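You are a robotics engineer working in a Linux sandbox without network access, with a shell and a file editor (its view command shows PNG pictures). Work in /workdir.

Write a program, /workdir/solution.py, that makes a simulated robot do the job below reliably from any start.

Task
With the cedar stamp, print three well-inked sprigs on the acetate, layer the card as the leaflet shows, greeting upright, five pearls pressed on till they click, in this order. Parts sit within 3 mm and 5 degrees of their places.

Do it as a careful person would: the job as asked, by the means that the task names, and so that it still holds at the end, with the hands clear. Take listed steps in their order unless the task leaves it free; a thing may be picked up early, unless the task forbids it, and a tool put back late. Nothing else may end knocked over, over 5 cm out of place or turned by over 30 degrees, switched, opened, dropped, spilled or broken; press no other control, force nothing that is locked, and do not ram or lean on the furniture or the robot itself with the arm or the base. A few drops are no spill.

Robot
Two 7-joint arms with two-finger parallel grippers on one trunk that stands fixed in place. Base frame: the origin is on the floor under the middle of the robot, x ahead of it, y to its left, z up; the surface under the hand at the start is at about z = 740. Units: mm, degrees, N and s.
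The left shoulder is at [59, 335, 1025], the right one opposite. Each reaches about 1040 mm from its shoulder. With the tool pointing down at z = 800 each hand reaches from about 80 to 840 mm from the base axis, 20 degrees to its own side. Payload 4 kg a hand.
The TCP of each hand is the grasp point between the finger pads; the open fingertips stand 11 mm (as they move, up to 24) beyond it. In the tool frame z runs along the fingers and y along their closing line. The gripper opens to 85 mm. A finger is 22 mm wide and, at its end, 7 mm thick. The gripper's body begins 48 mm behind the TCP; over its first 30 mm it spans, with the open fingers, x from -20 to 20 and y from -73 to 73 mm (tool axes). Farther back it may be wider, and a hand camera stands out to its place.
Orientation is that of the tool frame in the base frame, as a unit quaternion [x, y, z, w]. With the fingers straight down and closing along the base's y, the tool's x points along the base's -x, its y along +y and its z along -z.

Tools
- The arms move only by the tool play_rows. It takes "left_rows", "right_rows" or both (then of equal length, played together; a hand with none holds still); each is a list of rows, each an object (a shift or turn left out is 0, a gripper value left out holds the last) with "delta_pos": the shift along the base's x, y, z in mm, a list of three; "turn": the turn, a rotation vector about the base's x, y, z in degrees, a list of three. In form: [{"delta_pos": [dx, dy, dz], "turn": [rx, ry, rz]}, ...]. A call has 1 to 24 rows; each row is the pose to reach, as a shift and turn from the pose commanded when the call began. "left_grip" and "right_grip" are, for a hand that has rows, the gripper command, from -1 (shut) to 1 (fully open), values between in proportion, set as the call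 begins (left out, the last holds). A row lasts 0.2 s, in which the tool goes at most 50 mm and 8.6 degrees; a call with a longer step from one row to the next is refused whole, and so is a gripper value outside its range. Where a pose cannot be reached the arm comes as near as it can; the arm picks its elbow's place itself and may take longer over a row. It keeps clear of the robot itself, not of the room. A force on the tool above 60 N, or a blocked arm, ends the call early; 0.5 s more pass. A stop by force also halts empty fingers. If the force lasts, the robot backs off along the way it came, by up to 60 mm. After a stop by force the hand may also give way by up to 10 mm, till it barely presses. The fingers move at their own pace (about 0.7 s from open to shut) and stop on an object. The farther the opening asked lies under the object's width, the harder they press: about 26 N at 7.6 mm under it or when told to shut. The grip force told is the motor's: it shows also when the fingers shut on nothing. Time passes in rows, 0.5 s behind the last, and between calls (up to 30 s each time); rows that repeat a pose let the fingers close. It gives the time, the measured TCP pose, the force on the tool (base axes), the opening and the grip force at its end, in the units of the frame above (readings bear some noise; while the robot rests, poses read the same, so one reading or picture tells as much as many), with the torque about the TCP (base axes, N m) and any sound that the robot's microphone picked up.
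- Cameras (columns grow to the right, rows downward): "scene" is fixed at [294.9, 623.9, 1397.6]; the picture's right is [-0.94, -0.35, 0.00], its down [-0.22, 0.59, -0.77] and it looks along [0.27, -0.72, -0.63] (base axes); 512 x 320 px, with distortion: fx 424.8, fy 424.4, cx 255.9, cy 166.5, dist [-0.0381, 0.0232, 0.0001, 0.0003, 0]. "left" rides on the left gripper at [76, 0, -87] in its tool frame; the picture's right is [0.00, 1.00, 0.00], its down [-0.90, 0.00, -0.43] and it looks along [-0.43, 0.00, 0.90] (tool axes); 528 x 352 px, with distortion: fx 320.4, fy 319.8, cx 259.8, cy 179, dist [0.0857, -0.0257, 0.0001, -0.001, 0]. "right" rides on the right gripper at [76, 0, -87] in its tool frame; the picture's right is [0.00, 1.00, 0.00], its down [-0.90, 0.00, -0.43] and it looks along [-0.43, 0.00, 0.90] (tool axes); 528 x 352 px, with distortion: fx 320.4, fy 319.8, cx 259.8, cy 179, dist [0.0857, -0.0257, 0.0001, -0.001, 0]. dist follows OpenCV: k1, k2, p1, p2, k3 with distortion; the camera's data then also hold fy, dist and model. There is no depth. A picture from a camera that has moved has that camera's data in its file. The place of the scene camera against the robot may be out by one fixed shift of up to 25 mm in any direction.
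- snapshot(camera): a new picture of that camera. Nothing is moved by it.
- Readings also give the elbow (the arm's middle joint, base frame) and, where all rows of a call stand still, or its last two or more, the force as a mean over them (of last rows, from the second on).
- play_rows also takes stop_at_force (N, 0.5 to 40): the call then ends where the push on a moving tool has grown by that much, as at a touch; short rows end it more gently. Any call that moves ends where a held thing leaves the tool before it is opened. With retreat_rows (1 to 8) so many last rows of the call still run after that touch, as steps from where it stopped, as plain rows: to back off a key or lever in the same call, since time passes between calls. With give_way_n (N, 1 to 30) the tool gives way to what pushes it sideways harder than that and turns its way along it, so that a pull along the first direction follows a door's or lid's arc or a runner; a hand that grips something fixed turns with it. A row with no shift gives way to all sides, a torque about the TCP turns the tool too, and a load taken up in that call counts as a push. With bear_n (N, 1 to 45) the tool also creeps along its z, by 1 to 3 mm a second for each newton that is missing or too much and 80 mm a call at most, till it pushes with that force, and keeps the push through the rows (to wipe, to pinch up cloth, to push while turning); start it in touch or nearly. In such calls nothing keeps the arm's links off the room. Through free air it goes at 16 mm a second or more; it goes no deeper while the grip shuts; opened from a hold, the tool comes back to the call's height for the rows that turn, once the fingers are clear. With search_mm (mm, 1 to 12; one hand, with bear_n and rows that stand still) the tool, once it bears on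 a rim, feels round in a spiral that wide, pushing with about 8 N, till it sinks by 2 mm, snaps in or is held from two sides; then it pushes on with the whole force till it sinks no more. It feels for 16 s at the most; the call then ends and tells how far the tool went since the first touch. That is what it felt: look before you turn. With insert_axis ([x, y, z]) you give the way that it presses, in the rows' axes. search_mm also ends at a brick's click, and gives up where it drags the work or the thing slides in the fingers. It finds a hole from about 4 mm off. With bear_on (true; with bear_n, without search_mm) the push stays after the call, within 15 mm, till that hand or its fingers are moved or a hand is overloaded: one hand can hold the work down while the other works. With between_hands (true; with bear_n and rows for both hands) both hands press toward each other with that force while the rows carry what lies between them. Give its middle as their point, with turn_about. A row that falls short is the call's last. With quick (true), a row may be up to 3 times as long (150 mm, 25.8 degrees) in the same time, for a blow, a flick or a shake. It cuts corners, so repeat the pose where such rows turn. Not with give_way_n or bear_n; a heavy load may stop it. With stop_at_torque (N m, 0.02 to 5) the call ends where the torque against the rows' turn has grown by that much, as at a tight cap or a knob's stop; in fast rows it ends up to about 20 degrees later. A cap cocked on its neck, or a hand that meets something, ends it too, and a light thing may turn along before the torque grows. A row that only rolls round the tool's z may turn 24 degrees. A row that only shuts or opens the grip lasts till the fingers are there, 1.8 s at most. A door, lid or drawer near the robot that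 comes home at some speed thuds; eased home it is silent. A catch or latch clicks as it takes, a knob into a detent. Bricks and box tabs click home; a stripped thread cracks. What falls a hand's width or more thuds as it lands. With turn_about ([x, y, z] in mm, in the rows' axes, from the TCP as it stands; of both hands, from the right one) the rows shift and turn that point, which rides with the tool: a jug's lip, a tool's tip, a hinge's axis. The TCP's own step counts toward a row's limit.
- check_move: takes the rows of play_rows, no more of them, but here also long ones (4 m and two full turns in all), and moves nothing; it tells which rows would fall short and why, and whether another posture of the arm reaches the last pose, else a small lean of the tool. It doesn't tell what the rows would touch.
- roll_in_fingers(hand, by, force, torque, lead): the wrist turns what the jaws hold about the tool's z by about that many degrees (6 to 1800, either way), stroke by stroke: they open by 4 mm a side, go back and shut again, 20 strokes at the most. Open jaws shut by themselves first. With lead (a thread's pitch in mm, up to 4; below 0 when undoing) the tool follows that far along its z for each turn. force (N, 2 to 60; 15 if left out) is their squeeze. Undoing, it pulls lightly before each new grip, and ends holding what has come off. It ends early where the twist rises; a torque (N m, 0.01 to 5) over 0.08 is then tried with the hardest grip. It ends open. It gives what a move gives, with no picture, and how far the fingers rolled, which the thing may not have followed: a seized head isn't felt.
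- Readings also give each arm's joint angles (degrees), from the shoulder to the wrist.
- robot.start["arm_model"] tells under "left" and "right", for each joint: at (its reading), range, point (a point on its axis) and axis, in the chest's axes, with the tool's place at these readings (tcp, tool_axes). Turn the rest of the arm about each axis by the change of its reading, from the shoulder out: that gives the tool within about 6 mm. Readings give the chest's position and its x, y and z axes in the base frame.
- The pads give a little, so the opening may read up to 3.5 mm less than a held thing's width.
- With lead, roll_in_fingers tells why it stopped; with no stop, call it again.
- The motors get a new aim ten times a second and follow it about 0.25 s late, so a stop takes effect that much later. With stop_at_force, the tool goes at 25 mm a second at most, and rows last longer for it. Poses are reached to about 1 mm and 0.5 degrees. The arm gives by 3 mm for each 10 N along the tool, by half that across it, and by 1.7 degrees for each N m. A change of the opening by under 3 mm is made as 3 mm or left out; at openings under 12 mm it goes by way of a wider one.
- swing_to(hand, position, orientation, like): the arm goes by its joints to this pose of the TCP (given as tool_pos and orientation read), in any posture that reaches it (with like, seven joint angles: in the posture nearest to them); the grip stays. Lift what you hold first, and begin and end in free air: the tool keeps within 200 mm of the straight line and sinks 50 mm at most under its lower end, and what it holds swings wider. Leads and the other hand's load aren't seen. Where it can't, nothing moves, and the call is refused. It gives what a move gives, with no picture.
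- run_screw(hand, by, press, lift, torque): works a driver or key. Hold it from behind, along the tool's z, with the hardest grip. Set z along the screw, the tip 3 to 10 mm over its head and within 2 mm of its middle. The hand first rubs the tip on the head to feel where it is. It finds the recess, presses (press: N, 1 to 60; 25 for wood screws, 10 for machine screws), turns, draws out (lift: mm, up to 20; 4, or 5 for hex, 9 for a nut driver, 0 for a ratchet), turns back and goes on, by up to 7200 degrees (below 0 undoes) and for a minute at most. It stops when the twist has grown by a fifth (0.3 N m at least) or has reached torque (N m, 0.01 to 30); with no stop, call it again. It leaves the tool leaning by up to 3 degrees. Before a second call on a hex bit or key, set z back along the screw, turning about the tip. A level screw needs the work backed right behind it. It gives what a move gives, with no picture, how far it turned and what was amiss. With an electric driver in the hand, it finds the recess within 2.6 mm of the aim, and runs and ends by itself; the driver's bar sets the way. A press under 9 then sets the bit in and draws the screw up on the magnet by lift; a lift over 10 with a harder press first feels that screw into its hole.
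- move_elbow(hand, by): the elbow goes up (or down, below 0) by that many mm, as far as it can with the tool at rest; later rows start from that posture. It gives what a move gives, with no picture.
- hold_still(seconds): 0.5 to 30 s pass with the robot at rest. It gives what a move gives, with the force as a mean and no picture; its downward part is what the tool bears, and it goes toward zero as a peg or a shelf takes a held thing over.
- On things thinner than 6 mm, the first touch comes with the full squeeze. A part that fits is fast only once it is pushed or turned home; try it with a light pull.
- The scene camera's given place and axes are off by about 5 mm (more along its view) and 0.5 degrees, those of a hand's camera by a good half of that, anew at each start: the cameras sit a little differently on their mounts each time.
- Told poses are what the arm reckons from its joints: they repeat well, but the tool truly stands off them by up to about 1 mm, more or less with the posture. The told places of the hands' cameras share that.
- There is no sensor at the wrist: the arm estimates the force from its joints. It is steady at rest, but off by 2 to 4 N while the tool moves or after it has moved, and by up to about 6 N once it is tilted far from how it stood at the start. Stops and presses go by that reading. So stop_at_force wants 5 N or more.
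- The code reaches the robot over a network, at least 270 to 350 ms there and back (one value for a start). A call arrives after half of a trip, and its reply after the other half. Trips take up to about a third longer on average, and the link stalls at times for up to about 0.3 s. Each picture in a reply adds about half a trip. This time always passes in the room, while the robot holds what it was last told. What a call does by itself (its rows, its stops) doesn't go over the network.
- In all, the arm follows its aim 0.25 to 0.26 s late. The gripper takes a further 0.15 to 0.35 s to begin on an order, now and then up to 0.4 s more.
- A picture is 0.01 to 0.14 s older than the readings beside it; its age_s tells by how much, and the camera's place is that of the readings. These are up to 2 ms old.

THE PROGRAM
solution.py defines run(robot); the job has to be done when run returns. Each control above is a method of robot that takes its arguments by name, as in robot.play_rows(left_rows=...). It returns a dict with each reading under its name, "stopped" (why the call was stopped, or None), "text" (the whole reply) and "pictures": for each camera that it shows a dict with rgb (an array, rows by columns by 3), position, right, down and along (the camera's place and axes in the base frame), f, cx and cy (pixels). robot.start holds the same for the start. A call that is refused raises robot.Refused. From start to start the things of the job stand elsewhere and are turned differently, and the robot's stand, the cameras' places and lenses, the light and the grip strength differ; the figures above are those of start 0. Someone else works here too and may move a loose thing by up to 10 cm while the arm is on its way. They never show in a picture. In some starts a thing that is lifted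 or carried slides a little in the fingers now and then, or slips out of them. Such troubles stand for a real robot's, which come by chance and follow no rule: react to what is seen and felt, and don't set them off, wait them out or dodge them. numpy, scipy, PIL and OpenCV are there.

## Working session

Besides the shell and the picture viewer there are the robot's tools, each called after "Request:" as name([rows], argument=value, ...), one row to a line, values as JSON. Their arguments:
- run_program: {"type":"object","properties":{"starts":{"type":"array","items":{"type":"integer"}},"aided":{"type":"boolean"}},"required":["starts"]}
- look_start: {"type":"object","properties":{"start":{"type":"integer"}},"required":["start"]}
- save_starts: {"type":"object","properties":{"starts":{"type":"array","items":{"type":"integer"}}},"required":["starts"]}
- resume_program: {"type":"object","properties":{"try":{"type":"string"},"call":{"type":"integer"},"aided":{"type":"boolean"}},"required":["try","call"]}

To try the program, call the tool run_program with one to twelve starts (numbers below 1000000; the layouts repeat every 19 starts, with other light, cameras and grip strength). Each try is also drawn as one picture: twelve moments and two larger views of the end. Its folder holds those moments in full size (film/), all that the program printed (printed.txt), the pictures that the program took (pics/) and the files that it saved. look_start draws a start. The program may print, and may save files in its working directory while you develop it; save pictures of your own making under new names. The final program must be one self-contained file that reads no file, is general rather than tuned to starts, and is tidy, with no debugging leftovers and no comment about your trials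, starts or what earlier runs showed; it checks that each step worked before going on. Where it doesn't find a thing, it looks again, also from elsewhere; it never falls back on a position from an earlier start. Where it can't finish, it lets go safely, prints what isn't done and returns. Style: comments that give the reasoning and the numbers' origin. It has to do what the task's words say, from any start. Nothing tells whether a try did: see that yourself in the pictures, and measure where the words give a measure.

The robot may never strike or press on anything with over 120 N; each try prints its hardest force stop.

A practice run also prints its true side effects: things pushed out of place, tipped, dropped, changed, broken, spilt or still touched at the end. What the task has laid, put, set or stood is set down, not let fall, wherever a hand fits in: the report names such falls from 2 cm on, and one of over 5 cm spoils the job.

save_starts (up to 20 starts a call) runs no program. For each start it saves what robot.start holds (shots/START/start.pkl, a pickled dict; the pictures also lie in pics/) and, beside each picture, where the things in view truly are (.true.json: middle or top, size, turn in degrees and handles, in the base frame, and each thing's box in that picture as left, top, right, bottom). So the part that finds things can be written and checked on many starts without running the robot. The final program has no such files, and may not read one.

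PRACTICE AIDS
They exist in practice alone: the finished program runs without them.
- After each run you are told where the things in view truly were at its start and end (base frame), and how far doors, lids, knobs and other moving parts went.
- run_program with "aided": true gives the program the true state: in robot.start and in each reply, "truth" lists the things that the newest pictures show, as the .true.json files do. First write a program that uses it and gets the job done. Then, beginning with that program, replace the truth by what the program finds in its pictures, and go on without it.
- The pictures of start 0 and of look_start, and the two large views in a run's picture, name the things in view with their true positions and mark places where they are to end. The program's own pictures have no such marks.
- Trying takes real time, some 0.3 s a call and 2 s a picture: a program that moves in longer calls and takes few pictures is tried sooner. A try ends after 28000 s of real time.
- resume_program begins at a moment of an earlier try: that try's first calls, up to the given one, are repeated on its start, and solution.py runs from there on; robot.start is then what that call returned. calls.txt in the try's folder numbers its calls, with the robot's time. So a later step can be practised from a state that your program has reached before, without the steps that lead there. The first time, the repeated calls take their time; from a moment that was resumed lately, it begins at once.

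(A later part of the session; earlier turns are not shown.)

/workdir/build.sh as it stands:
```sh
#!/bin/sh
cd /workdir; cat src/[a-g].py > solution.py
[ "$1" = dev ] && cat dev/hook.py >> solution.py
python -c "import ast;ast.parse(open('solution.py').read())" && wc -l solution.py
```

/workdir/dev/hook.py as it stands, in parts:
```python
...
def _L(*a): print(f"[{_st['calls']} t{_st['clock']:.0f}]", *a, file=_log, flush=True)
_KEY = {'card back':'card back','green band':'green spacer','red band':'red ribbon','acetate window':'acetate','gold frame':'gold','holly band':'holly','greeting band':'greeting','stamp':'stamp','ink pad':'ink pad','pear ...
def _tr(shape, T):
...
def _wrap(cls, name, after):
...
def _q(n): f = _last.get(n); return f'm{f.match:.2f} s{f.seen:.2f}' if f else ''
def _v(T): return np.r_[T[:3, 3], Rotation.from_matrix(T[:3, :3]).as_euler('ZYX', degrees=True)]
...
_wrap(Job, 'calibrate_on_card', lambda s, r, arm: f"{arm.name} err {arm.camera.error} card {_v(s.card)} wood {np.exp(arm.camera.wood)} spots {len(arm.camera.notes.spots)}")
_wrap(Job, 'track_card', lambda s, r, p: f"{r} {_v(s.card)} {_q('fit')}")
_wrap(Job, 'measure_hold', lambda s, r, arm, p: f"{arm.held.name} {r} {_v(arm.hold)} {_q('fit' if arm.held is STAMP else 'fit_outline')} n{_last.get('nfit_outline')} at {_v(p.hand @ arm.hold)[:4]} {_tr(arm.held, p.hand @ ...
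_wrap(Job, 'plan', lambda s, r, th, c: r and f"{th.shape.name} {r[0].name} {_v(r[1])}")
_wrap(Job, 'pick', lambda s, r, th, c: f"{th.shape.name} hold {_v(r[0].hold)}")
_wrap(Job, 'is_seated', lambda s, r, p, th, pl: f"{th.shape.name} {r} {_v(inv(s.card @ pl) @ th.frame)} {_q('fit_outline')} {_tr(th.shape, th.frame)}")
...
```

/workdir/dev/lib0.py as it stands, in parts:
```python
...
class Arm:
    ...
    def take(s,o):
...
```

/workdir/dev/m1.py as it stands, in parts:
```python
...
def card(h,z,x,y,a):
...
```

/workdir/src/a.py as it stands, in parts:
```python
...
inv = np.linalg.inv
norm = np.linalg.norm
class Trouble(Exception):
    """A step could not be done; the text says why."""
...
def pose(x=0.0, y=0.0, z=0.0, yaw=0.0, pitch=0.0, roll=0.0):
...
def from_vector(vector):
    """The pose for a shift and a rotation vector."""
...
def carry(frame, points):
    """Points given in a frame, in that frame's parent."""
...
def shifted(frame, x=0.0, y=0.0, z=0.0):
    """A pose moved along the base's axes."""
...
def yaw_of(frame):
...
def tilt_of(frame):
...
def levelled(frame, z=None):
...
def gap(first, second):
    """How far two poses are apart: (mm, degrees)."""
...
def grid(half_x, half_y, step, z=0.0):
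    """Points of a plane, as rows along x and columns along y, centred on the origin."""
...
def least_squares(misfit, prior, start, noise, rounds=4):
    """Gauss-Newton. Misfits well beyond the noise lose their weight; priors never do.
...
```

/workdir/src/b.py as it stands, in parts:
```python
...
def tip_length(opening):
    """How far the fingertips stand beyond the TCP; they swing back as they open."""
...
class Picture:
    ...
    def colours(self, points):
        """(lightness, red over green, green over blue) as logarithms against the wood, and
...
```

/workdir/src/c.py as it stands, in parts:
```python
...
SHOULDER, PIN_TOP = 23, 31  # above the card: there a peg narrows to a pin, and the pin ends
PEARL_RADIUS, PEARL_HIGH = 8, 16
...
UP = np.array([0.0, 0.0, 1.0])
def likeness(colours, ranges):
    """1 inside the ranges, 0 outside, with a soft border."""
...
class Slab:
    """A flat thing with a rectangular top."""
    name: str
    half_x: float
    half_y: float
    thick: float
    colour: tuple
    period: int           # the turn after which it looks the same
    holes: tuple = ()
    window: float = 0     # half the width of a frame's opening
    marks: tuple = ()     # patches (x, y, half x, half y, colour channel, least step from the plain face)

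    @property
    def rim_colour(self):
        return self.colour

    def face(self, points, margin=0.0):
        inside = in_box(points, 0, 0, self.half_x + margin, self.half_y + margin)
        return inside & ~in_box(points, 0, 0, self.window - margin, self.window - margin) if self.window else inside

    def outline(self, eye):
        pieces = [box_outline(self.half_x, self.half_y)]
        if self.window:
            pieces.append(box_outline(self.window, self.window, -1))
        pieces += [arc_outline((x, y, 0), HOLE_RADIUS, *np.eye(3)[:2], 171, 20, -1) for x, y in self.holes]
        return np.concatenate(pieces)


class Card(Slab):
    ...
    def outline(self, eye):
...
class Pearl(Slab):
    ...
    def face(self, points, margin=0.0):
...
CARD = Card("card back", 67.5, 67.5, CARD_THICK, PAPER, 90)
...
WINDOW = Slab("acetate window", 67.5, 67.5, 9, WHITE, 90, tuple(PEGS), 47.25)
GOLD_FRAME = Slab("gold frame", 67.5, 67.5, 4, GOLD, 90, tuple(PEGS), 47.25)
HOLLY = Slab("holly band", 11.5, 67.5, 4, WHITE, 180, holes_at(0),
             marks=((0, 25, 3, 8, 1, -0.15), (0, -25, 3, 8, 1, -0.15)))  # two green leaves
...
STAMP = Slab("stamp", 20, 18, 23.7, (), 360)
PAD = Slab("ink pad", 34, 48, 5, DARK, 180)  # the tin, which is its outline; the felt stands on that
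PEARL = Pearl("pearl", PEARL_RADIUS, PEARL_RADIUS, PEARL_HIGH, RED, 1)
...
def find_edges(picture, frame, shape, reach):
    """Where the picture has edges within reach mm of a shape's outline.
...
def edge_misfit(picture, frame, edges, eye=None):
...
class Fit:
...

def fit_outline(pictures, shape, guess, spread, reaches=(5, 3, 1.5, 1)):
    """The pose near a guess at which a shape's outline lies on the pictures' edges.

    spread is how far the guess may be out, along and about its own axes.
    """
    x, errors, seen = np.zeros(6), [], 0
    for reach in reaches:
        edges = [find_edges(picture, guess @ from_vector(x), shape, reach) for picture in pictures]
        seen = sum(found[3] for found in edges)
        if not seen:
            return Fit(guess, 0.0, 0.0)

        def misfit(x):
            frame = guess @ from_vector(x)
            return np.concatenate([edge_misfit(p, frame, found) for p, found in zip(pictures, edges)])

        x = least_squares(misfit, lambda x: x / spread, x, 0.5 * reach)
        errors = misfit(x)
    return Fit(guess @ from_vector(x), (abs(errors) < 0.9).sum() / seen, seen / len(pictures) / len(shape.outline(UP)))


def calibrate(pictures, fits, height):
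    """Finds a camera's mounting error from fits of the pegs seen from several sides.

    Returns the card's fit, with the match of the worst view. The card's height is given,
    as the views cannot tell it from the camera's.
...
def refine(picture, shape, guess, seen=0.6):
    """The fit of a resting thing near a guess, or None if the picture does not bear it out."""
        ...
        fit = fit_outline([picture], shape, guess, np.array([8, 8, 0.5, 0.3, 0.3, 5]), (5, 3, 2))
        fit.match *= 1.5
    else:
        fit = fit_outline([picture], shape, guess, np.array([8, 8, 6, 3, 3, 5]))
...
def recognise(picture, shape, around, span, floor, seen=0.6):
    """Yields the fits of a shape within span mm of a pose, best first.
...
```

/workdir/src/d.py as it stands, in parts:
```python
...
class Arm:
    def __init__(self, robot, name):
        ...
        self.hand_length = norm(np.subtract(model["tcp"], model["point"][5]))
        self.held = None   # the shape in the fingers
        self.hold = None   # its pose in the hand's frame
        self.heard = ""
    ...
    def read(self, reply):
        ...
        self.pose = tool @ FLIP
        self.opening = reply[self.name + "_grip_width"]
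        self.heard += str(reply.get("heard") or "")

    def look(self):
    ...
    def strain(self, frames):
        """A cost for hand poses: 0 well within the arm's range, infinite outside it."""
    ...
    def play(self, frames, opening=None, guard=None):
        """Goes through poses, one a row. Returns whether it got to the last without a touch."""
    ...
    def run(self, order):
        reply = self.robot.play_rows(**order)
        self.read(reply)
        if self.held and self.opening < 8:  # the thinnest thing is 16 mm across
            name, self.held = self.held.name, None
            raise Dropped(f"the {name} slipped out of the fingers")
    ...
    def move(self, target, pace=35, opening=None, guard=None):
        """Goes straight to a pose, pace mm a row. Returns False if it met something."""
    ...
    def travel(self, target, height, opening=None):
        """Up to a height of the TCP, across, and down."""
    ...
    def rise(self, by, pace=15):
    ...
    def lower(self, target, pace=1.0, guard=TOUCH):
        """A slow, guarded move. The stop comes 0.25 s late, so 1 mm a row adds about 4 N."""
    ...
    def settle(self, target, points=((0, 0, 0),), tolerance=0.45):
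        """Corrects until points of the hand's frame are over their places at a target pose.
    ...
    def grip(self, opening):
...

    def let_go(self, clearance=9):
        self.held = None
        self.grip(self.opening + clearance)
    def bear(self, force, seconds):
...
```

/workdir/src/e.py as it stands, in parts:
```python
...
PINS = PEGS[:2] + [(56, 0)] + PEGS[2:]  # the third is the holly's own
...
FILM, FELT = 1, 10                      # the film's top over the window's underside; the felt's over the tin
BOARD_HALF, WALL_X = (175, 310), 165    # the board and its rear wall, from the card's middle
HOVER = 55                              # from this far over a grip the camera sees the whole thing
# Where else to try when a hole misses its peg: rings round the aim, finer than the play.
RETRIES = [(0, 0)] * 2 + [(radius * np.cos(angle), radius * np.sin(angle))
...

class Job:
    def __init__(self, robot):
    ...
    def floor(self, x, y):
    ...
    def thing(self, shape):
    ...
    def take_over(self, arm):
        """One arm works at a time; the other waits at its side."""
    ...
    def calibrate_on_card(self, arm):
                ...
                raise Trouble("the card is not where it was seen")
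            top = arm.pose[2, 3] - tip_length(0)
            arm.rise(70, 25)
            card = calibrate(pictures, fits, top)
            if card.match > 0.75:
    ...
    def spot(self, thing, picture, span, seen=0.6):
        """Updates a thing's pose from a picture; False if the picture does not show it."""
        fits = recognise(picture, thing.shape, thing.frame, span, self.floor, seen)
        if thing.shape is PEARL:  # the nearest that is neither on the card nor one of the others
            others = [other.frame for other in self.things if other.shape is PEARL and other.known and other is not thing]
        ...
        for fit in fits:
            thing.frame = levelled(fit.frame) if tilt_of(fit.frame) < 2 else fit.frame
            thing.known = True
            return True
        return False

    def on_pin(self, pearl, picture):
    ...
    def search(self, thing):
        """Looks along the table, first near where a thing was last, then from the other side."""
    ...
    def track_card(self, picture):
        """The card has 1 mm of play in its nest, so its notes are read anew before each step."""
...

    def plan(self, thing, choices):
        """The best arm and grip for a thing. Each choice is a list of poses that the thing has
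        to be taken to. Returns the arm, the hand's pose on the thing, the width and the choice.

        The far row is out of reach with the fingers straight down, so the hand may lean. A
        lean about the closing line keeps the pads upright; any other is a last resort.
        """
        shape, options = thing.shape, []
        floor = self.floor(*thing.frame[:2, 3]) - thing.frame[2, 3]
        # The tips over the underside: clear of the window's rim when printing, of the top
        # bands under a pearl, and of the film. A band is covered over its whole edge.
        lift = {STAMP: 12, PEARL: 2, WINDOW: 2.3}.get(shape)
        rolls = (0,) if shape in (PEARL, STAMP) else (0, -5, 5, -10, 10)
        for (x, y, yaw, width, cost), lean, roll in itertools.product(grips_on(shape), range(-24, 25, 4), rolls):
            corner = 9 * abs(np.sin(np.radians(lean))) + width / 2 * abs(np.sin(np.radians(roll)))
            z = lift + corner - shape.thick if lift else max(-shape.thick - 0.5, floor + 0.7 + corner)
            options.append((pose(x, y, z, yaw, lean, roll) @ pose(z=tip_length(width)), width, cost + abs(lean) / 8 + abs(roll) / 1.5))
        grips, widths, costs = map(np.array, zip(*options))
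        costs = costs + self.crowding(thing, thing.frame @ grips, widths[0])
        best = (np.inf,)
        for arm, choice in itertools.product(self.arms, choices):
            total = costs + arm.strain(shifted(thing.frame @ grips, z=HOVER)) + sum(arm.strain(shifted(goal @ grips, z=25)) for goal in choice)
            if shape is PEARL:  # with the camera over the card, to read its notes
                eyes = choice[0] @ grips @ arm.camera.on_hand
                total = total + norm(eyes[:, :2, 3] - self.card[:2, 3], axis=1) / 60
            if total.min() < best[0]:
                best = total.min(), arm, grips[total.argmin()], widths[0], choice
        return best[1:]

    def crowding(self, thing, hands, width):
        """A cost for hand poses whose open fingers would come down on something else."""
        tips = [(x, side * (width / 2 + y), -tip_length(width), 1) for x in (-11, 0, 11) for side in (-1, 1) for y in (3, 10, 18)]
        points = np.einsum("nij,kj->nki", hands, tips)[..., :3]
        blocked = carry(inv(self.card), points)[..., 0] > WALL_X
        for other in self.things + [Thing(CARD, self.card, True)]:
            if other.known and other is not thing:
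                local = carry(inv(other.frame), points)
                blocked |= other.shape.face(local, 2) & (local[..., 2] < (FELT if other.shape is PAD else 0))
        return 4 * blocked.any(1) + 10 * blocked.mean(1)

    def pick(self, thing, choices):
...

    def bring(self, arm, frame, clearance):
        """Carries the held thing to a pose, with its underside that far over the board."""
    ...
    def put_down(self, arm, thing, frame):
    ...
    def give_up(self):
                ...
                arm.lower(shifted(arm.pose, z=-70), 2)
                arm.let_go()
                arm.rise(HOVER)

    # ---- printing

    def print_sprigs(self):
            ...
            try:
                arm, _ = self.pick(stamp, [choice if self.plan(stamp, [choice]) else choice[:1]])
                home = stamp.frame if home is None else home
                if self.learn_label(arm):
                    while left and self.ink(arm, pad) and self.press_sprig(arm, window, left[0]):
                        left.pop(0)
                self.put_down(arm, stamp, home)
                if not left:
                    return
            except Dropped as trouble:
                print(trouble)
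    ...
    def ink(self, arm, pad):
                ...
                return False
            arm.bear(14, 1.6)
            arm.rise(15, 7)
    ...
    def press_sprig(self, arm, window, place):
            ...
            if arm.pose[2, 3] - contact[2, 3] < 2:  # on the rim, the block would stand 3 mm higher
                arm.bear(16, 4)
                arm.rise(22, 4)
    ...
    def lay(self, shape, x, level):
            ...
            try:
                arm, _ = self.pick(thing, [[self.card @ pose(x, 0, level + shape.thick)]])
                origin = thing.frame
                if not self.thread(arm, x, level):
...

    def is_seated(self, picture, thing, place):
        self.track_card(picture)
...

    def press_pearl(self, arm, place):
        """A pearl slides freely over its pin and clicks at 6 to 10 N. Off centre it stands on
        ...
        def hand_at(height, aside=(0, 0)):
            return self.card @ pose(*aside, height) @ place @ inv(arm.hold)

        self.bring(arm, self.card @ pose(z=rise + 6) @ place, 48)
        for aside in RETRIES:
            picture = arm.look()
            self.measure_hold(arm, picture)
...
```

View /workdir/pics/o.png

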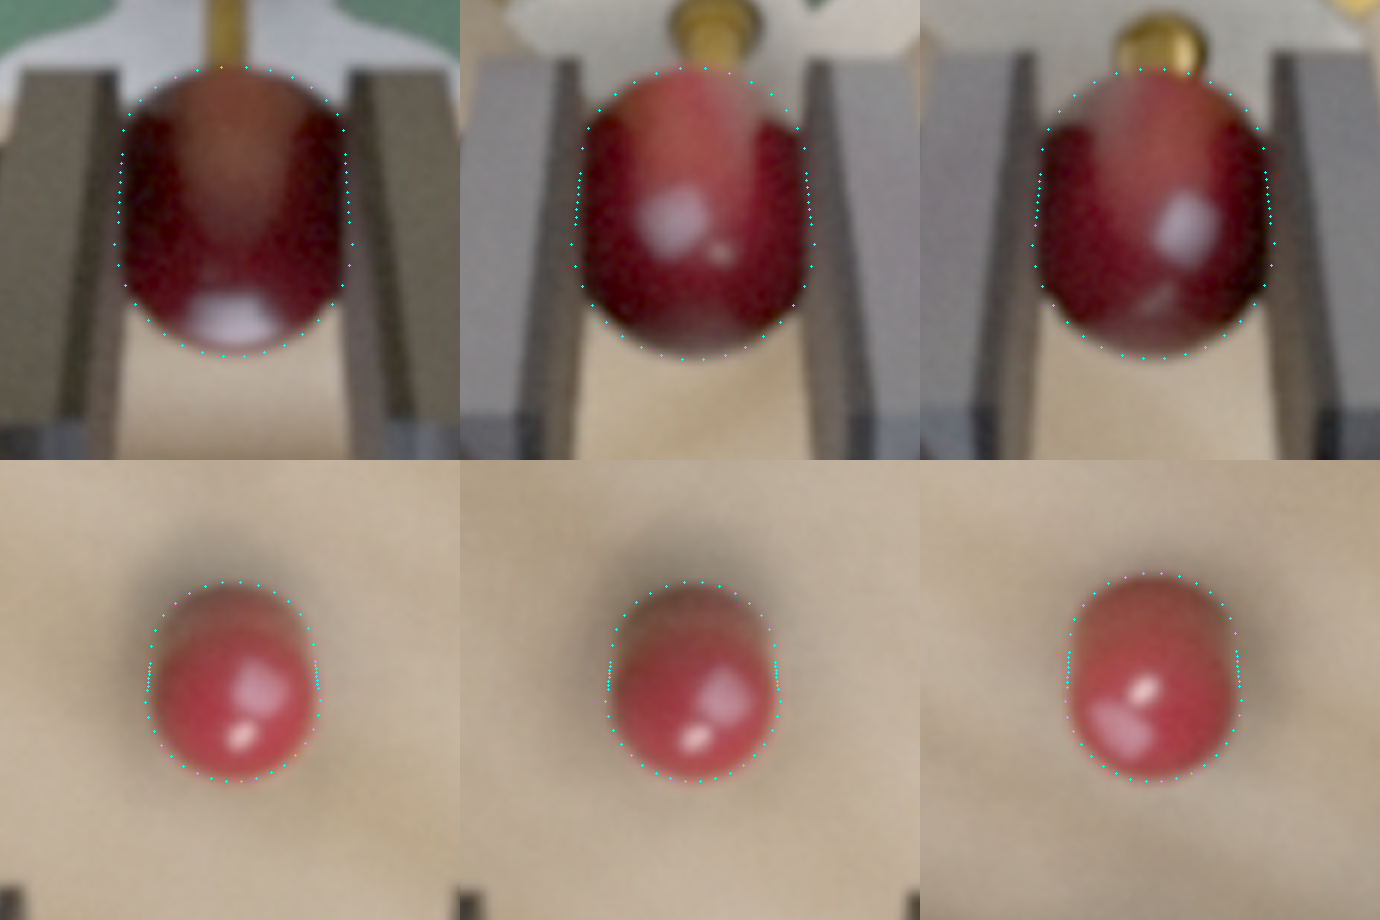

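```bash
cd /workdir && cat > dev/sub.py <<'EOF'
def sub(f, a, b):
    f = '/workdir/' + f; s = open(f).read(); assert s.count(a) == 1, (f, s.count(a), a); open(f, 'w').write(s.replace(a, b))
def between(f, a, b, new):
    f = '/workdir/' + f; s = open(f).read(); assert s.count(a) == 1, (f, s.count(a), a); i = s.index(a); j = s.index(b, i + 1) if b else len(s)
    open(f, 'w').write(s[:i] + new + s[j:])
EOF
cd dev && python - <<'EOF'
from sub import *
sub('src/c.py', 'HOLLY = Slab("holly band", 11.5,', 'HOLLY = Slab("holly band", 11.15,')
between('src/c.py', 'def fit_outline(', 'def calibrate(', '''def fit_outline(pictures, shape, guess, spread, reaches=(5, 3, 1.5, 1)):
    """The pose near a guess at which a shape's outline lies on the pictures' edges.

    spread is how far the guess may be out, along and about its own axes. Blur makes a bright
    thing look a little too wide, and so too near; that width is a seventh unknown (pixels).
    """
    x, errors, seen = np.zeros(7), [], 0
    for reach in reaches:
        edges = [find_edges(picture, guess @ from_vector(x), shape, reach) for picture in pictures]
        seen = sum(found[3] for found in edges)
        if not seen:
            return Fit(guess, 0.0, 0.0)

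        def misfit(x):
            frame = guess @ from_vector(x)
            return np.concatenate([edge_misfit(p, frame, found) for p, found in zip(pictures, edges)]) + x[6]

        x = least_squares(misfit, lambda x: x / [*spread, 0.3], x, 0.5 * reach)
        errors = misfit(x)
    match = (abs(errors) < 0.9 * reaches[-1]).sum() / seen
    return Fit(guess @ from_vector(x), match, seen / len(pictures) / len(shape.outline(UP)))


''')
sub('src/c.py', '''        fit.match *= 1.5
''', '''        colours, shown = picture.colours(carry(fit.frame, grid(shape.half_x - 3, shape.half_y - 3, 3)))
        fit.match *= likeness(colours[shown], shape.colour).sum() / max(shown.sum(), 1)
''')
sub('src/d.py', '''        self.held = None   # the shape in the fingers
''', '''        self.strength = None  # the hardest squeeze
        self.held = None   # the shape in the fingers
''')
sub('src/d.py', '''        self.opening = reply[self.name + "_grip_width"]
''', '''        self.opening = reply[self.name + "_grip_width"]
        self.squeeze = reply[self.name + "_finger_force"]
''')
sub('src/d.py', '''        reply = self.robot.play_rows(**order)
        self.read(reply)
        if self.held and self.opening < 8:  # the thinnest thing is 16 mm across
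''', '''        reply = self.robot.play_rows(**order)
        self.read(reply)
        if self.held and not self.is_gripping(self.held.width):
''')
sub('src/d.py', '''    def let_go(self, clearance=9):
''', '''    def take(self, width, force):
        """The squeeze sets in 1 mm under a thing's width, and grows by a tenth of the strength a mm."""
        self.grip(width - 1 - 10 * force / self.strength if force < 0.8 * self.strength else 0)
        return self.is_gripping(width)

    def is_gripping(self, width):
        return abs(self.opening - width) < 3 and self.squeeze > 3

    def let_go(self, clearance=9):
''')
sub('src/c.py', '''    @property
    def rim_colour(self):
        return self.colour
''', '''    @property
    def rim_colour(self):
        return self.colour

    @property
    def width(self):
        """What the fingers span: the narrow way across, or one rim of a frame."""
        return self.half_x - self.window if self.window else 2 * min(self.half_x, self.half_y)
''')

# ---- job
between('src/e.py', '# Where else to try when a hole', 'class Job', '''LAYER_SQUEEZE = 15                      # N; the holly band begins to buckle at about 24
# Where else to try when a hole misses its peg: rings round the aim, finer than the play.
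RETRIES = [(0, 0)] * 2 + [(radius * np.cos(angle), radius * np.sin(angle))
                          for radius, count in ((0.7, 4), (1.4, 8)) for angle in np.arange(count) * 2 * np.pi / count]
# A pearl finds its pin from 1 mm off. It is seen aslant, so most of its error lies along the hand's x.
PEARL_RETRIES = [(0, 0)] + [(sign * x, y) for x, y in ((1.2, 0), (2.4, 0), (0.6, 1.1), (0.6, -1.1), (1.8, 1.1),
                                                       (1.8, -1.1), (3.6, 0)) for sign in (1, -1)]


@dataclass(eq=False)
class Thing:
    shape: Slab
    frame: np.ndarray   # where it was last seen
    known: bool = False


@dataclass
class Plan:
    cost: float
    arm: Arm = None
    grip: np.ndarray = None   # the hand's pose in the thing's frame
    goals: list = None        # the poses that the thing is to be taken to


def grips_on(shape):
    """Yields (x, y, yaw, cost) for the ways to take a shape from above."""
    if shape is PEARL:
        for yaw in range(0, 360, 15):
            yield 0, 0, yaw, 0
    elif shape is STAMP:
        for yaw in (0, 180):
            yield 0, 0, yaw, 0
    else:  # across a band, or across one of a frame's four rims; at the middle it hangs level
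        middle = (shape.half_x + shape.window) / 2 if shape.window else 0
        for rim, along, yaw in itertools.product(range(4 if shape.window else 1), (0, -9, 9, -18, 18), (-90, 90)):
            x, y, _ = carry(pose(yaw=90 * rim), (middle, along, 0))
            yield x, y, yaw + 90 * rim, abs(along) / 15 + rim % 2 / 2


@functools.cache
def leaning_grips(shape):
    """All hand poses on a shape, and their costs.

    The far row is out of reach with the fingers straight down, so the hand may lean. A lean
    about the closing line keeps the pads upright; any other is a last resort.
    """
    # The tips over the underside: clear of the window's rim when printing, of the top bands
    # under a pearl, and of the film. Other layers are covered over their whole edge.
    lift = {STAMP: 12, PEARL: 2, WINDOW: 2.3}.get(shape)
    rolls = (0,) if shape in (PEARL, STAMP) else (0, -5, 5, -10, 10)
    grips, costs = [], []
    for (x, y, yaw, cost), lean, roll in itertools.product(grips_on(shape), range(-24, 25, 4), rolls):
        corner = 9 * abs(np.sin(np.radians(lean))) + shape.width / 2 * abs(np.sin(np.radians(roll)))
        z = (lift + corner if lift else -0.5) - shape.thick
        grips.append(pose(x, y, z, yaw, lean, roll) @ pose(z=tip_length(shape.width)))
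        costs.append(cost + abs(lean) / 12 + (lean / 14) ** 2 + abs(roll) / 1.5)
    return np.array(grips), np.array(costs)


''')
sub('src/e.py', '''            top = arm.pose[2, 3] - tip_length(0)
''', '''            top = arm.pose[2, 3] - tip_length(0)
            arm.strength = arm.squeeze / 0.8  # shut on nothing, the motor gives four fifths
''')
sub('src/e.py', '''        fits = recognise(picture, thing.shape, thing.frame, span, self.floor, seen)
''', '''        unmoved = thing.known and refine(picture, thing.shape, thing.frame, seen)
        fits = [unmoved] if unmoved else recognise(picture, thing.shape, thing.frame, span, self.floor, seen)
''')
sub('src/e.py', '''            thing.frame = levelled(fit.frame) if tilt_of(fit.frame) < 2 else fit.frame
            thing.known = True
            return True
        return False
''', '''            thing.frame, thing.known = fit.frame, True
            return True
        return False

    def look_closer(self, thing, pictures):
        """One picture leaves a layer's height unsure by 4 mm; two from different heights tell it."""
        if thing.shape.holes:
            fit = fit_outline(pictures, thing.shape, thing.frame, np.array([4, 4, 5, 4, 4, 2]), (3, 1.5, 1, 1))
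        else:
            fit = refine(pictures[-1], thing.shape, thing.frame, 0.2)
        thing.known = bool(fit) and fit.match > 0.65
        if thing.known:
            thing.frame = levelled(fit.frame) if tilt_of(fit.frame) < 1.5 else fit.frame
        return thing.known
''')
between('src/e.py', '    def plan(self', '    def bring(', '''    def plan(self, thing, choices):
        """The best arm and grip for a thing. Each choice is a list of poses to take it to."""
        grips, costs = leaning_grips(thing.shape)
        resting = thing.frame if tilt_of(thing.frame) > 4 else levelled(thing.frame)
        costs = costs + self.crowding(thing, resting @ grips)
        best = Plan(np.inf)
        for arm in self.arms:
            taking = costs + arm.strain(shifted(resting @ grips, z=HOVER))
            for goals in choices:
                total = taking + sum(arm.strain(shifted(goal @ grips, z=25)) for goal in goals)
                if thing.shape is PEARL:  # with the camera over the card, to read its notes
                    eyes = goals[0] @ grips @ arm.camera.on_hand
                    total = total + norm(eyes[:, :2, 3] - self.card[:2, 3], axis=1) / 60
                if total.min() < best.cost:
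                    best = Plan(total.min(), arm, grips[total.argmin()], goals)
        return best

    def crowding(self, thing, hands):
        """A cost for hand poses whose open fingers would come down on something else."""
        width = thing.shape.width
        tips = [(x, side * (width / 2 + y), -tip_length(width), 1) for x in (-11, 0, 11) for side in (-1, 1) for y in (3, 10, 18)]
        points = np.einsum("nij,kj->nki", hands, tips)[..., :3]
        blocked = carry(inv(self.card), points)[..., 0] > WALL_X
        for other in self.things + [Thing(CARD, self.card, True)]:
            if other.known and other is not thing:
                local = carry(inv(other.frame), points)
                blocked |= other.shape.face(local, 2) & (local[..., 2] < (FELT if other.shape is PAD else 0))
        return 4 * blocked.any(1) + 10 * blocked.mean(1)

    def over_floor(self, hand, width):
        """A hand pose, raised if need be to keep the fingertips off the board or table."""
        corners = carry(hand, list(itertools.product((-9, 9), (-width / 2, width / 2), [-tip_length(width)])))
        return shifted(hand, z=max(0, *(self.floor(x, y) + 0.5 - z for x, y, z in corners)))

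    def pick(self, thing, choices):
        """Takes a thing and lifts it a little. Returns the plan that it went by."""
        shape = thing.shape
        for _ in range(8):
            if not thing.known:
                self.search(thing)
            plan, expected = self.plan(thing, choices), thing.frame
            if not plan.arm:
                raise Trouble(f"the {shape.name} lies out of reach")
            arm = plan.arm
            self.take_over(arm)
            arm.travel(shifted(expected @ plan.grip, z=HOVER), self.board + 80, shape.width + 12)
            pictures = [arm.look()]
            thing.known = self.spot(thing, pictures[0], 130, 0.45)
            if not thing.known or max(gap(expected, thing.frame)) > 10:
                continue
            arm.move(shifted(thing.frame @ plan.grip, z=min(shape.thick + 12, 20)), 15)
            if self.look_closer(thing, pictures + [arm.look()]):
                target = self.over_floor(thing.frame @ plan.grip, shape.width)
                arm.settle(shifted(target, z=min(shape.thick + 6, 18)), tolerance=0.8)
                arm.lower(target, 1.5)
                if arm.pose[2, 3] - target[2, 3] < 2:  # a tip may stand on a rail, but not on the thing
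                    if arm.take(shape.width, LAYER_SQUEEZE if shape.holes else np.inf):
                        arm.held, arm.hold = shape, inv(arm.pose) @ thing.frame
                        arm.rise(12, 4)
                        return plan
                    arm.grip(shape.width + 12)
            arm.rise(HOVER)
        raise Trouble(f"the {shape.name} could not be gripped")

''')
sub('src/e.py', '''                arm, _ = self.pick(stamp, [choice if self.plan(stamp, [choice]) else choice[:1]])
                home = stamp.frame if home is None else home
''', '''                arm = self.pick(stamp, [choice if self.plan(stamp, [choice]).arm else choice[:1]]).arm
                home = stamp.frame if home is None else home
''')
sub('src/e.py', '''                self.put_down(arm, stamp, home)
                if not left:
''', '''                self.put_down(arm, stamp, home)
                home = None
                if not left:
''')
sub('src/e.py', 'arm.bear(14, 1.6)', 'arm.bear(min(14, 0.6 * arm.strength), 1.6)')
sub('src/e.py', 'arm.bear(16, 4)', 'arm.bear(min(16, 0.65 * arm.strength), 4.8)')
sub('src/e.py', '''                arm, _ = self.pick(thing, [[self.card @ pose(x, 0, level + shape.thick)]])
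''', '''                arm = self.pick(thing, [[self.card @ pose(x, 0, level + shape.thick)]]).arm
''')
sub('src/e.py', '''            arm.let_go()
            arm.rise(HOVER)
            if self.is_seated(arm.look(), thing, pose(x, 0, level + shape.thick)):
''', '''            arm.let_go()
            if self.is_seated(arm, thing, pose(x, 0, level + shape.thick)):
''')
between('src/e.py', '    def is_seated(', '    def press_pearl(', '''    def is_seated(self, arm, thing, place):
        """Looks twice on the way up. The task allows 3 mm; no corner may be off by more than 2.5."""
        pictures = []
        for _ in range(2):
            arm.rise(HOVER / 2)
            pictures.append(arm.look())
        self.track_card(pictures[-1])
        thing.frame = self.card @ place
        corners = list(itertools.product((-thing.shape.half_x, thing.shape.half_x), (-56, 56), [0]))
        return (self.look_closer(thing, pictures)
                and abs(carry(thing.frame, corners) - carry(self.card @ place, corners)).max() < 2.5)

    # ---- pearls

    def set_pearls(self):
        pearls, missing = [thing for thing in self.things if thing.shape is PEARL], 0
        holly = inv(self.card) @ self.thing(HOLLY).frame
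        # The pin that is hardest to reach comes first, and gets the handiest pearl.
        for x, y in sorted(PINS, key=lambda pin: (-pin[0], pin[1])):
            place = pose(*((x, y) if y else holly[:2, 3]), SHOULDER + PEARL_HIGH)
            pearl = min(pearls, key=lambda thing: (not thing.known, self.plan(thing, self.turns_of(place)).cost))
            pearls.remove(pearl)
            try:
                self.set_pearl(pearl, place)
            except Trouble as trouble:
                print(trouble)
                self.give_up()
                missing += 1
        if missing:
            raise Trouble(f"{missing} of the pearls are not on")

    def turns_of(self, place):
        return [[self.card @ place @ pose(yaw=yaw)] for yaw in range(0, 360, 15)]

    def set_pearl(self, pearl, place):
        for _ in range(5):
            try:
                plan = self.pick(pearl, self.turns_of(place))
                arm, origin = plan.arm, pearl.frame
                if self.press_pearl(arm, place @ pose(yaw=yaw_of(plan.goals[0]) - yaw_of(self.card))):
                    pearl.frame = self.card @ place
                    arm.let_go()
                    arm.rise(HOVER)
                    return
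                self.put_down(arm, pearl, origin)
            except Dropped as trouble:
                print(trouble)
                pearl.known = False
        raise Trouble("a pearl does not click onto its pin")

''')
sub('src/e.py', '''            return self.card @ pose(*aside, height) @ place @ inv(arm.hold)
''', '''            hand = self.card @ pose(z=height) @ place @ inv(arm.hold)
            return shifted(hand, *carry(pose(yaw=yaw_of(hand)), (*aside, 0)))
''')
sub('src/e.py', '''        self.bring(arm, self.card @ pose(z=rise + 6) @ place, 48)
        for aside in RETRIES:
''', '''        self.bring(arm, self.card @ pose(z=rise + 6) @ place, 48)
        for aside in PEARL_RETRIES:
''')
sub('dev/hook.py', '''r and f"{th.shape.name} {r[0].name} {_v(r[1])}")''', '''r.arm and th.shape is not PEARL and f"{th.shape.name} {r.arm.name} {_v(r.grip)}")''')
sub('dev/hook.py', '''f"{th.shape.name} hold {_v(r[0].hold)}")''', '''f"{th.shape.name} {r.arm.name} hold {_v(r.arm.hold)} sq {r.arm.squeeze}")
_wrap(Job, 'look_closer', lambda s, r, th, ps: f"{th.shape.name} {r} {_v(th.frame)} {_q('fit' if th.shape is STAMP else 'fit_outline')} {_tr(th.shape, th.frame)}")''')
sub('dev/hook.py', '''f"{r} {_v(s.card)} {_q('fit')}")''', '''f"{r} {_v(s.card)} {_q('fit')} {_tr(CARD, s.card)}")''')
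sub('dev/hook.py', """'ink pad':'ink pad'""", """'ink pad':'ink pad'""")
EOF
cd .. && ./build.sh dev
```

```text
1403 solution.py
```

Request:
run_program(starts=[1,2,3,4], aided=true)

```text
start 1: the program ran to its end; ended at 845 s after 498 calls; force stops 0; side effects: none; picture: runs/019_start1/film.png
truly, at the start (base frame, mm): cedar stamp middle [670.0, 165.0, 758.0], turned -90.0 degrees; framed acetate window middle [540.0, 110.0, 750.0], turned -90.0 degrees; red ribbon band middle [660.0, -290.0, 757.0], turned -90.0 degrees; green spacer band middle [738.0, -290.0, 757.0], turned -90.0 degrees; gold card frame middle [540.0, -290.0, 757.0], turned -90.0 degrees; cream greeting band middle [495.0, -90.0, 757.0], turned -90.0 degrees; white holly band middle [742.0, -90.0, 761.0], turned -90.0 degrees; large red pearl middle [740.0, 40.0, 754.0], turned -90.0 degrees; large red pearl middle [675.0, 40.0, 754.0], turned -90.0 degrees; large red pearl middle [740.0, 98.0, 754.0], turned -90.0 degrees; large red pearl middle [675.0, 98.0, 754.0], turned -90.0 degrees; large red pearl middle [699.0, 294.0, 748.0], turned -145.0 degrees; music paper card back middle [620.0, -90.0, 764.0], turned -90.0 degrees; card project board middle [620.0, -90.0, 755.0], turned -90.0 degrees; green ink pad middle [565.0, 290.0, 748.0], turned -90.0 degrees; card leaflet middle [914.0, -98.0, 873.0], turned -92.0 degrees
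truly, at the end (base frame, mm): cedar stamp middle [670.0, 166.0, 758.0], turned -90.0 degrees; framed acetate window middle [622.0, -91.0, 760.0], turned -90.0 degrees; red ribbon band middle [574.0, -90.0, 753.0], turned -90.0 degrees; green spacer band middle [673.0, -91.0, 753.0], turned -90.0 degrees; gold card frame middle [621.0, -90.0, 767.0], turned -90.0 degrees; cream greeting band middle [566.0, -90.0, 771.0], turned -90.0 degrees; white holly band middle [677.0, -91.0, 775.0], turned -90.0 degrees; large red pearl middle [565.0, -34.0, 782.0], turned -105.0 degrees; large red pearl middle [677.0, -147.0, 782.0], turned -1.0 degrees; large red pearl middle [565.0, -146.0, 782.0], turned -50.0 degrees; large red pearl middle [677.0, -91.0, 781.0], turned 4.0 degrees; large red pearl middle [677.0, -35.0, 782.0], turned 5.0 degrees; red napkin middle [564.0, -545.0, 757.0], its own corners [[629.0, -448.0, 745.0], [587.0, -514.0, 740.0], [487.0, -640.0, 741.0], [609.0, -533.0, 778.0]], 28% lying open; green ink pad middle [565.0, 291.0, 748.0], turned -91.0 degrees; folded cream t-shirt middle [773.0, -543.0, 771.0], turned -89.0 degrees; folded cream t-shirt middle [766.0, -538.0, 750.0], turned -91.0 degrees
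done: the sprigs
done: the green band
done: the red band
done: the acetate window
done: the gold frame
done: the holly band
done: the greeting band
done: the pearls

start 2: the program ran to its end; ended at 1042 s after 592 calls; force stops 0; side effects: none; picture: runs/019_start2/film.png
truly, at the start (base frame, mm): cedar stamp middle [670.0, 315.0, 758.0], turned -90.0 degrees; framed acetate window middle [540.0, 260.0, 750.0], turned -90.0 degrees; red ribbon band middle [660.0, -140.0, 757.0], turned -90.0 degrees; green spacer band middle [738.0, -140.0, 757.0], turned -90.0 degrees; gold card frame middle [540.0, -140.0, 757.0], turned -90.0 degrees; cream greeting band middle [495.0, 60.0, 757.0], turned -90.0 degrees; white holly band middle [717.0, 84.0, 757.0], turned -86.0 degrees; large red pearl middle [740.0, 190.0, 754.0], turned -90.0 degrees; large red pearl middle [675.0, 190.0, 754.0], turned -90.0 degrees; large red pearl middle [740.0, 248.0, 754.0], turned -90.0 degrees; large red pearl middle [675.0, 248.0, 754.0], turned -90.0 degrees; large red pearl middle [740.0, 306.0, 754.0], turned -90.0 degrees; green ink pad middle [565.0, 440.0, 748.0], turned -90.0 degrees; music paper card back middle [620.0, 60.0, 764.0], turned -90.0 degrees; card project board middle [620.0, 60.0, 755.0], turned -90.0 degrees
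truly, at the end (base frame, mm): cedar stamp middle [670.0, 315.0, 758.0], turned -90.0 degrees; framed acetate window middle [619.0, 60.0, 760.0], turned -90.0 degrees; red ribbon band middle [572.0, 59.0, 753.0], turned -90.0 degrees; green spacer band middle [671.0, 60.0, 753.0], turned -90.0 degrees; gold card frame middle [619.0, 60.0, 767.0], turned -90.0 degrees; cream greeting band middle [495.0, 60.0, 757.0], turned -90.0 degrees; white holly band middle [717.0, 84.0, 757.0], turned -86.0 degrees; large red pearl middle [740.0, 190.0, 754.0], turned -90.0 degrees; large red pearl middle [675.0, 190.0, 754.0], turned -90.0 degrees; large red pearl middle [741.0, 248.0, 754.0], turned -90.0 degrees; large red pearl middle [676.0, 248.0, 754.0], turned -90.0 degrees; large red pearl middle [741.0, 306.0, 754.0], turned -90.0 degrees; red napkin middle [564.0, -395.0, 757.0], its own corners [[630.0, -298.0, 745.0], [587.0, -364.0, 740.0], [487.0, -490.0, 741.0], [609.0, -383.0, 778.0]], 28% lying open; green ink pad middle [562.0, 437.0, 748.0], turned -91.0 degrees; folded cream t-shirt middle [773.0, -393.0, 771.0], turned -89.0 degrees; folded cream t-shirt middle [767.0, -388.0, 750.0], turned -91.0 degrees
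done: the sprigs
done: the green band
done: the red band
done: the acetate window
done: the gold frame
the holly band could not be gripped; not done: the holly band, the greeting band, the pearls

start 3: the program ran to its end; ended at 762 s after 429 calls; force stops 0; side effects: none; picture: runs/019_start3/film.png
truly, at the start (base frame, mm): cedar stamp middle [670.0, 315.0, 758.0], turned -90.0 degrees; framed acetate window middle [540.0, 260.0, 750.0], turned -90.0 degrees; red ribbon band middle [660.0, -140.0, 757.0], turned -90.0 degrees; green spacer band middle [738.0, -140.0, 757.0], turned -90.0 degrees; gold card frame middle [540.0, -140.0, 757.0], turned -90.0 degrees; cream greeting band middle [495.0, 60.0, 757.0], turned -90.0 degrees; white holly band middle [742.0, 60.0, 761.0], turned -90.0 degrees; large red pearl middle [740.0, 190.0, 754.0], turned -90.0 degrees; large red pearl middle [675.0, 190.0, 754.0], turned -90.0 degrees; large red pearl middle [740.0, 248.0, 754.0], turned -90.0 degrees; large red pearl middle [675.0, 248.0, 754.0], turned -90.0 degrees; large red pearl middle [740.0, 306.0, 754.0], turned -90.0 degrees; green ink pad middle [565.0, 440.0, 748.0], turned -90.0 degrees; music paper card back middle [620.0, 60.0, 764.0], turned -90.0 degrees; card project board middle [620.0, 60.0, 755.0], turned -90.0 degrees; red napkin middle [564.0, -395.0, 757.0], its own corners [[630.0, -298.0, 745.0], [587.0, -364.0, 740.0], [487.0, -490.0, 741.0], [609.0, -383.0, 778.0]], 28% lying open
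truly, at the end (base frame, mm): cedar stamp middle [670.0, 314.0, 758.0], turned -90.0 degrees; framed acetate window middle [622.0, 59.0, 760.0], turned -90.0 degrees; red ribbon band middle [575.0, 59.0, 753.0], turned -90.0 degrees; green spacer band middle [674.0, 59.0, 753.0], turned -90.0 degrees; gold card frame middle [622.0, 59.0, 767.0], turned -90.0 degrees; cream greeting band middle [566.0, 58.0, 771.0], turned -90.0 degrees; white holly band middle [677.0, 58.0, 775.0], turned -90.0 degrees; large red pearl middle [566.0, 115.0, 782.0], turned 0.0 degrees; large red pearl middle [565.0, 3.0, 782.0], turned -15.0 degrees; large red pearl middle [677.0, 58.0, 781.0], turned -148.0 degrees; large red pearl middle [678.0, 115.0, 782.0], turned 29.0 degrees; red napkin middle [564.0, -395.0, 757.0], its own corners [[630.0, -298.0, 745.0], [587.0, -364.0, 740.0], [487.0, -490.0, 741.0], [609.0, -383.0, 778.0]], 28% lying open; green ink pad middle [557.0, 438.0, 748.0], turned -92.0 degrees; folded cream t-shirt middle [773.0, -393.0, 771.0], turned -89.0 degrees; folded cream t-shirt middle [767.0, -388.0, 750.0], turned -91.0 degrees
done: the sprigs
done: the green band
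done: the red band
done: the acetate window
done: the gold frame
done: the holly band
done: the greeting band
done: the pearls

start 4: the program ran to its end; ended at 762 s after 413 calls; force stops 0; side effects: none; picture: runs/019_start4/film.png
truly, at the start (base frame, mm): cedar stamp middle [670.0, 165.0, 758.0], turned -90.0 degrees; framed acetate window middle [540.0, 110.0, 750.0], turned -90.0 degrees; red ribbon band middle [660.0, -290.0, 757.0], turned -90.0 degrees; green spacer band middle [738.0, -290.0, 757.0], turned -90.0 degrees; gold card frame middle [540.0, -290.0, 757.0], turned -90.0 degrees; cream greeting band middle [495.0, -90.0, 757.0], turned -90.0 degrees; white holly band middle [753.0, -55.0, 761.0], turned 86.0 degrees; large red pearl middle [740.0, 40.0, 754.0], turned -90.0 degrees; large red pearl middle [675.0, 40.0, 754.0], turned -90.0 degrees; large red pearl middle [740.0, 98.0, 754.0], turned -90.0 degrees; large red pearl middle [675.0, 98.0, 754.0], turned -90.0 degrees; large red pearl middle [679.0, 285.0, 748.0], turned -27.0 degrees; music paper card back middle [620.0, -90.0, 764.0], turned -90.0 degrees; card project board middle [620.0, -90.0, 755.0], turned -90.0 degrees; green ink pad middle [565.0, 290.0, 748.0], turned -90.0 degrees; card leaflet middle [908.0, -90.0, 873.0], turned -90.0 degrees
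truly, at the end (base frame, mm): cedar stamp middle [670.0, 164.0, 758.0], turned -90.0 degrees; framed acetate window middle [621.0, -91.0, 760.0], turned -90.0 degrees; red ribbon band middle [574.0, -91.0, 753.0], turned -90.0 degrees; green spacer band middle [674.0, -92.0, 753.0], turned -90.0 degrees; gold card frame middle [622.0, -91.0, 767.0], turned -90.0 degrees; cream greeting band middle [566.0, -91.0, 771.0], turned -90.0 degrees; white holly band middle [677.0, -92.0, 775.0], turned 90.0 degrees; large red pearl middle [565.0, -35.0, 782.0], turned -112.0 degrees; large red pearl middle [565.0, -147.0, 782.0], turned -75.0 degrees; large red pearl middle [677.0, -35.0, 782.0], turned 124.0 degrees; red napkin middle [564.0, -545.0, 757.0], its own corners [[629.0, -448.0, 745.0], [587.0, -514.0, 740.0], [487.0, -640.0, 741.0], [609.0, -533.0, 778.0]], 28% lying open; green ink pad middle [566.0, 291.0, 748.0], turned -91.0 degrees; folded cream t-shirt middle [773.0, -543.0, 771.0], turned -89.0 degrees; folded cream t-shirt middle [766.0, -538.0, 750.0], turned -91.0 degrees; music paper card back middle [621.0, -91.0, 764.0], turned -90.0 degrees; card project board middle [620.0, -90.0, 755.0], turned -90.0 degrees
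done: the sprigs
done: the green band
done: the red band
done: the acetate window
done: the gold frame
done: the holly band
done: the greeting band
done: the pearls
```

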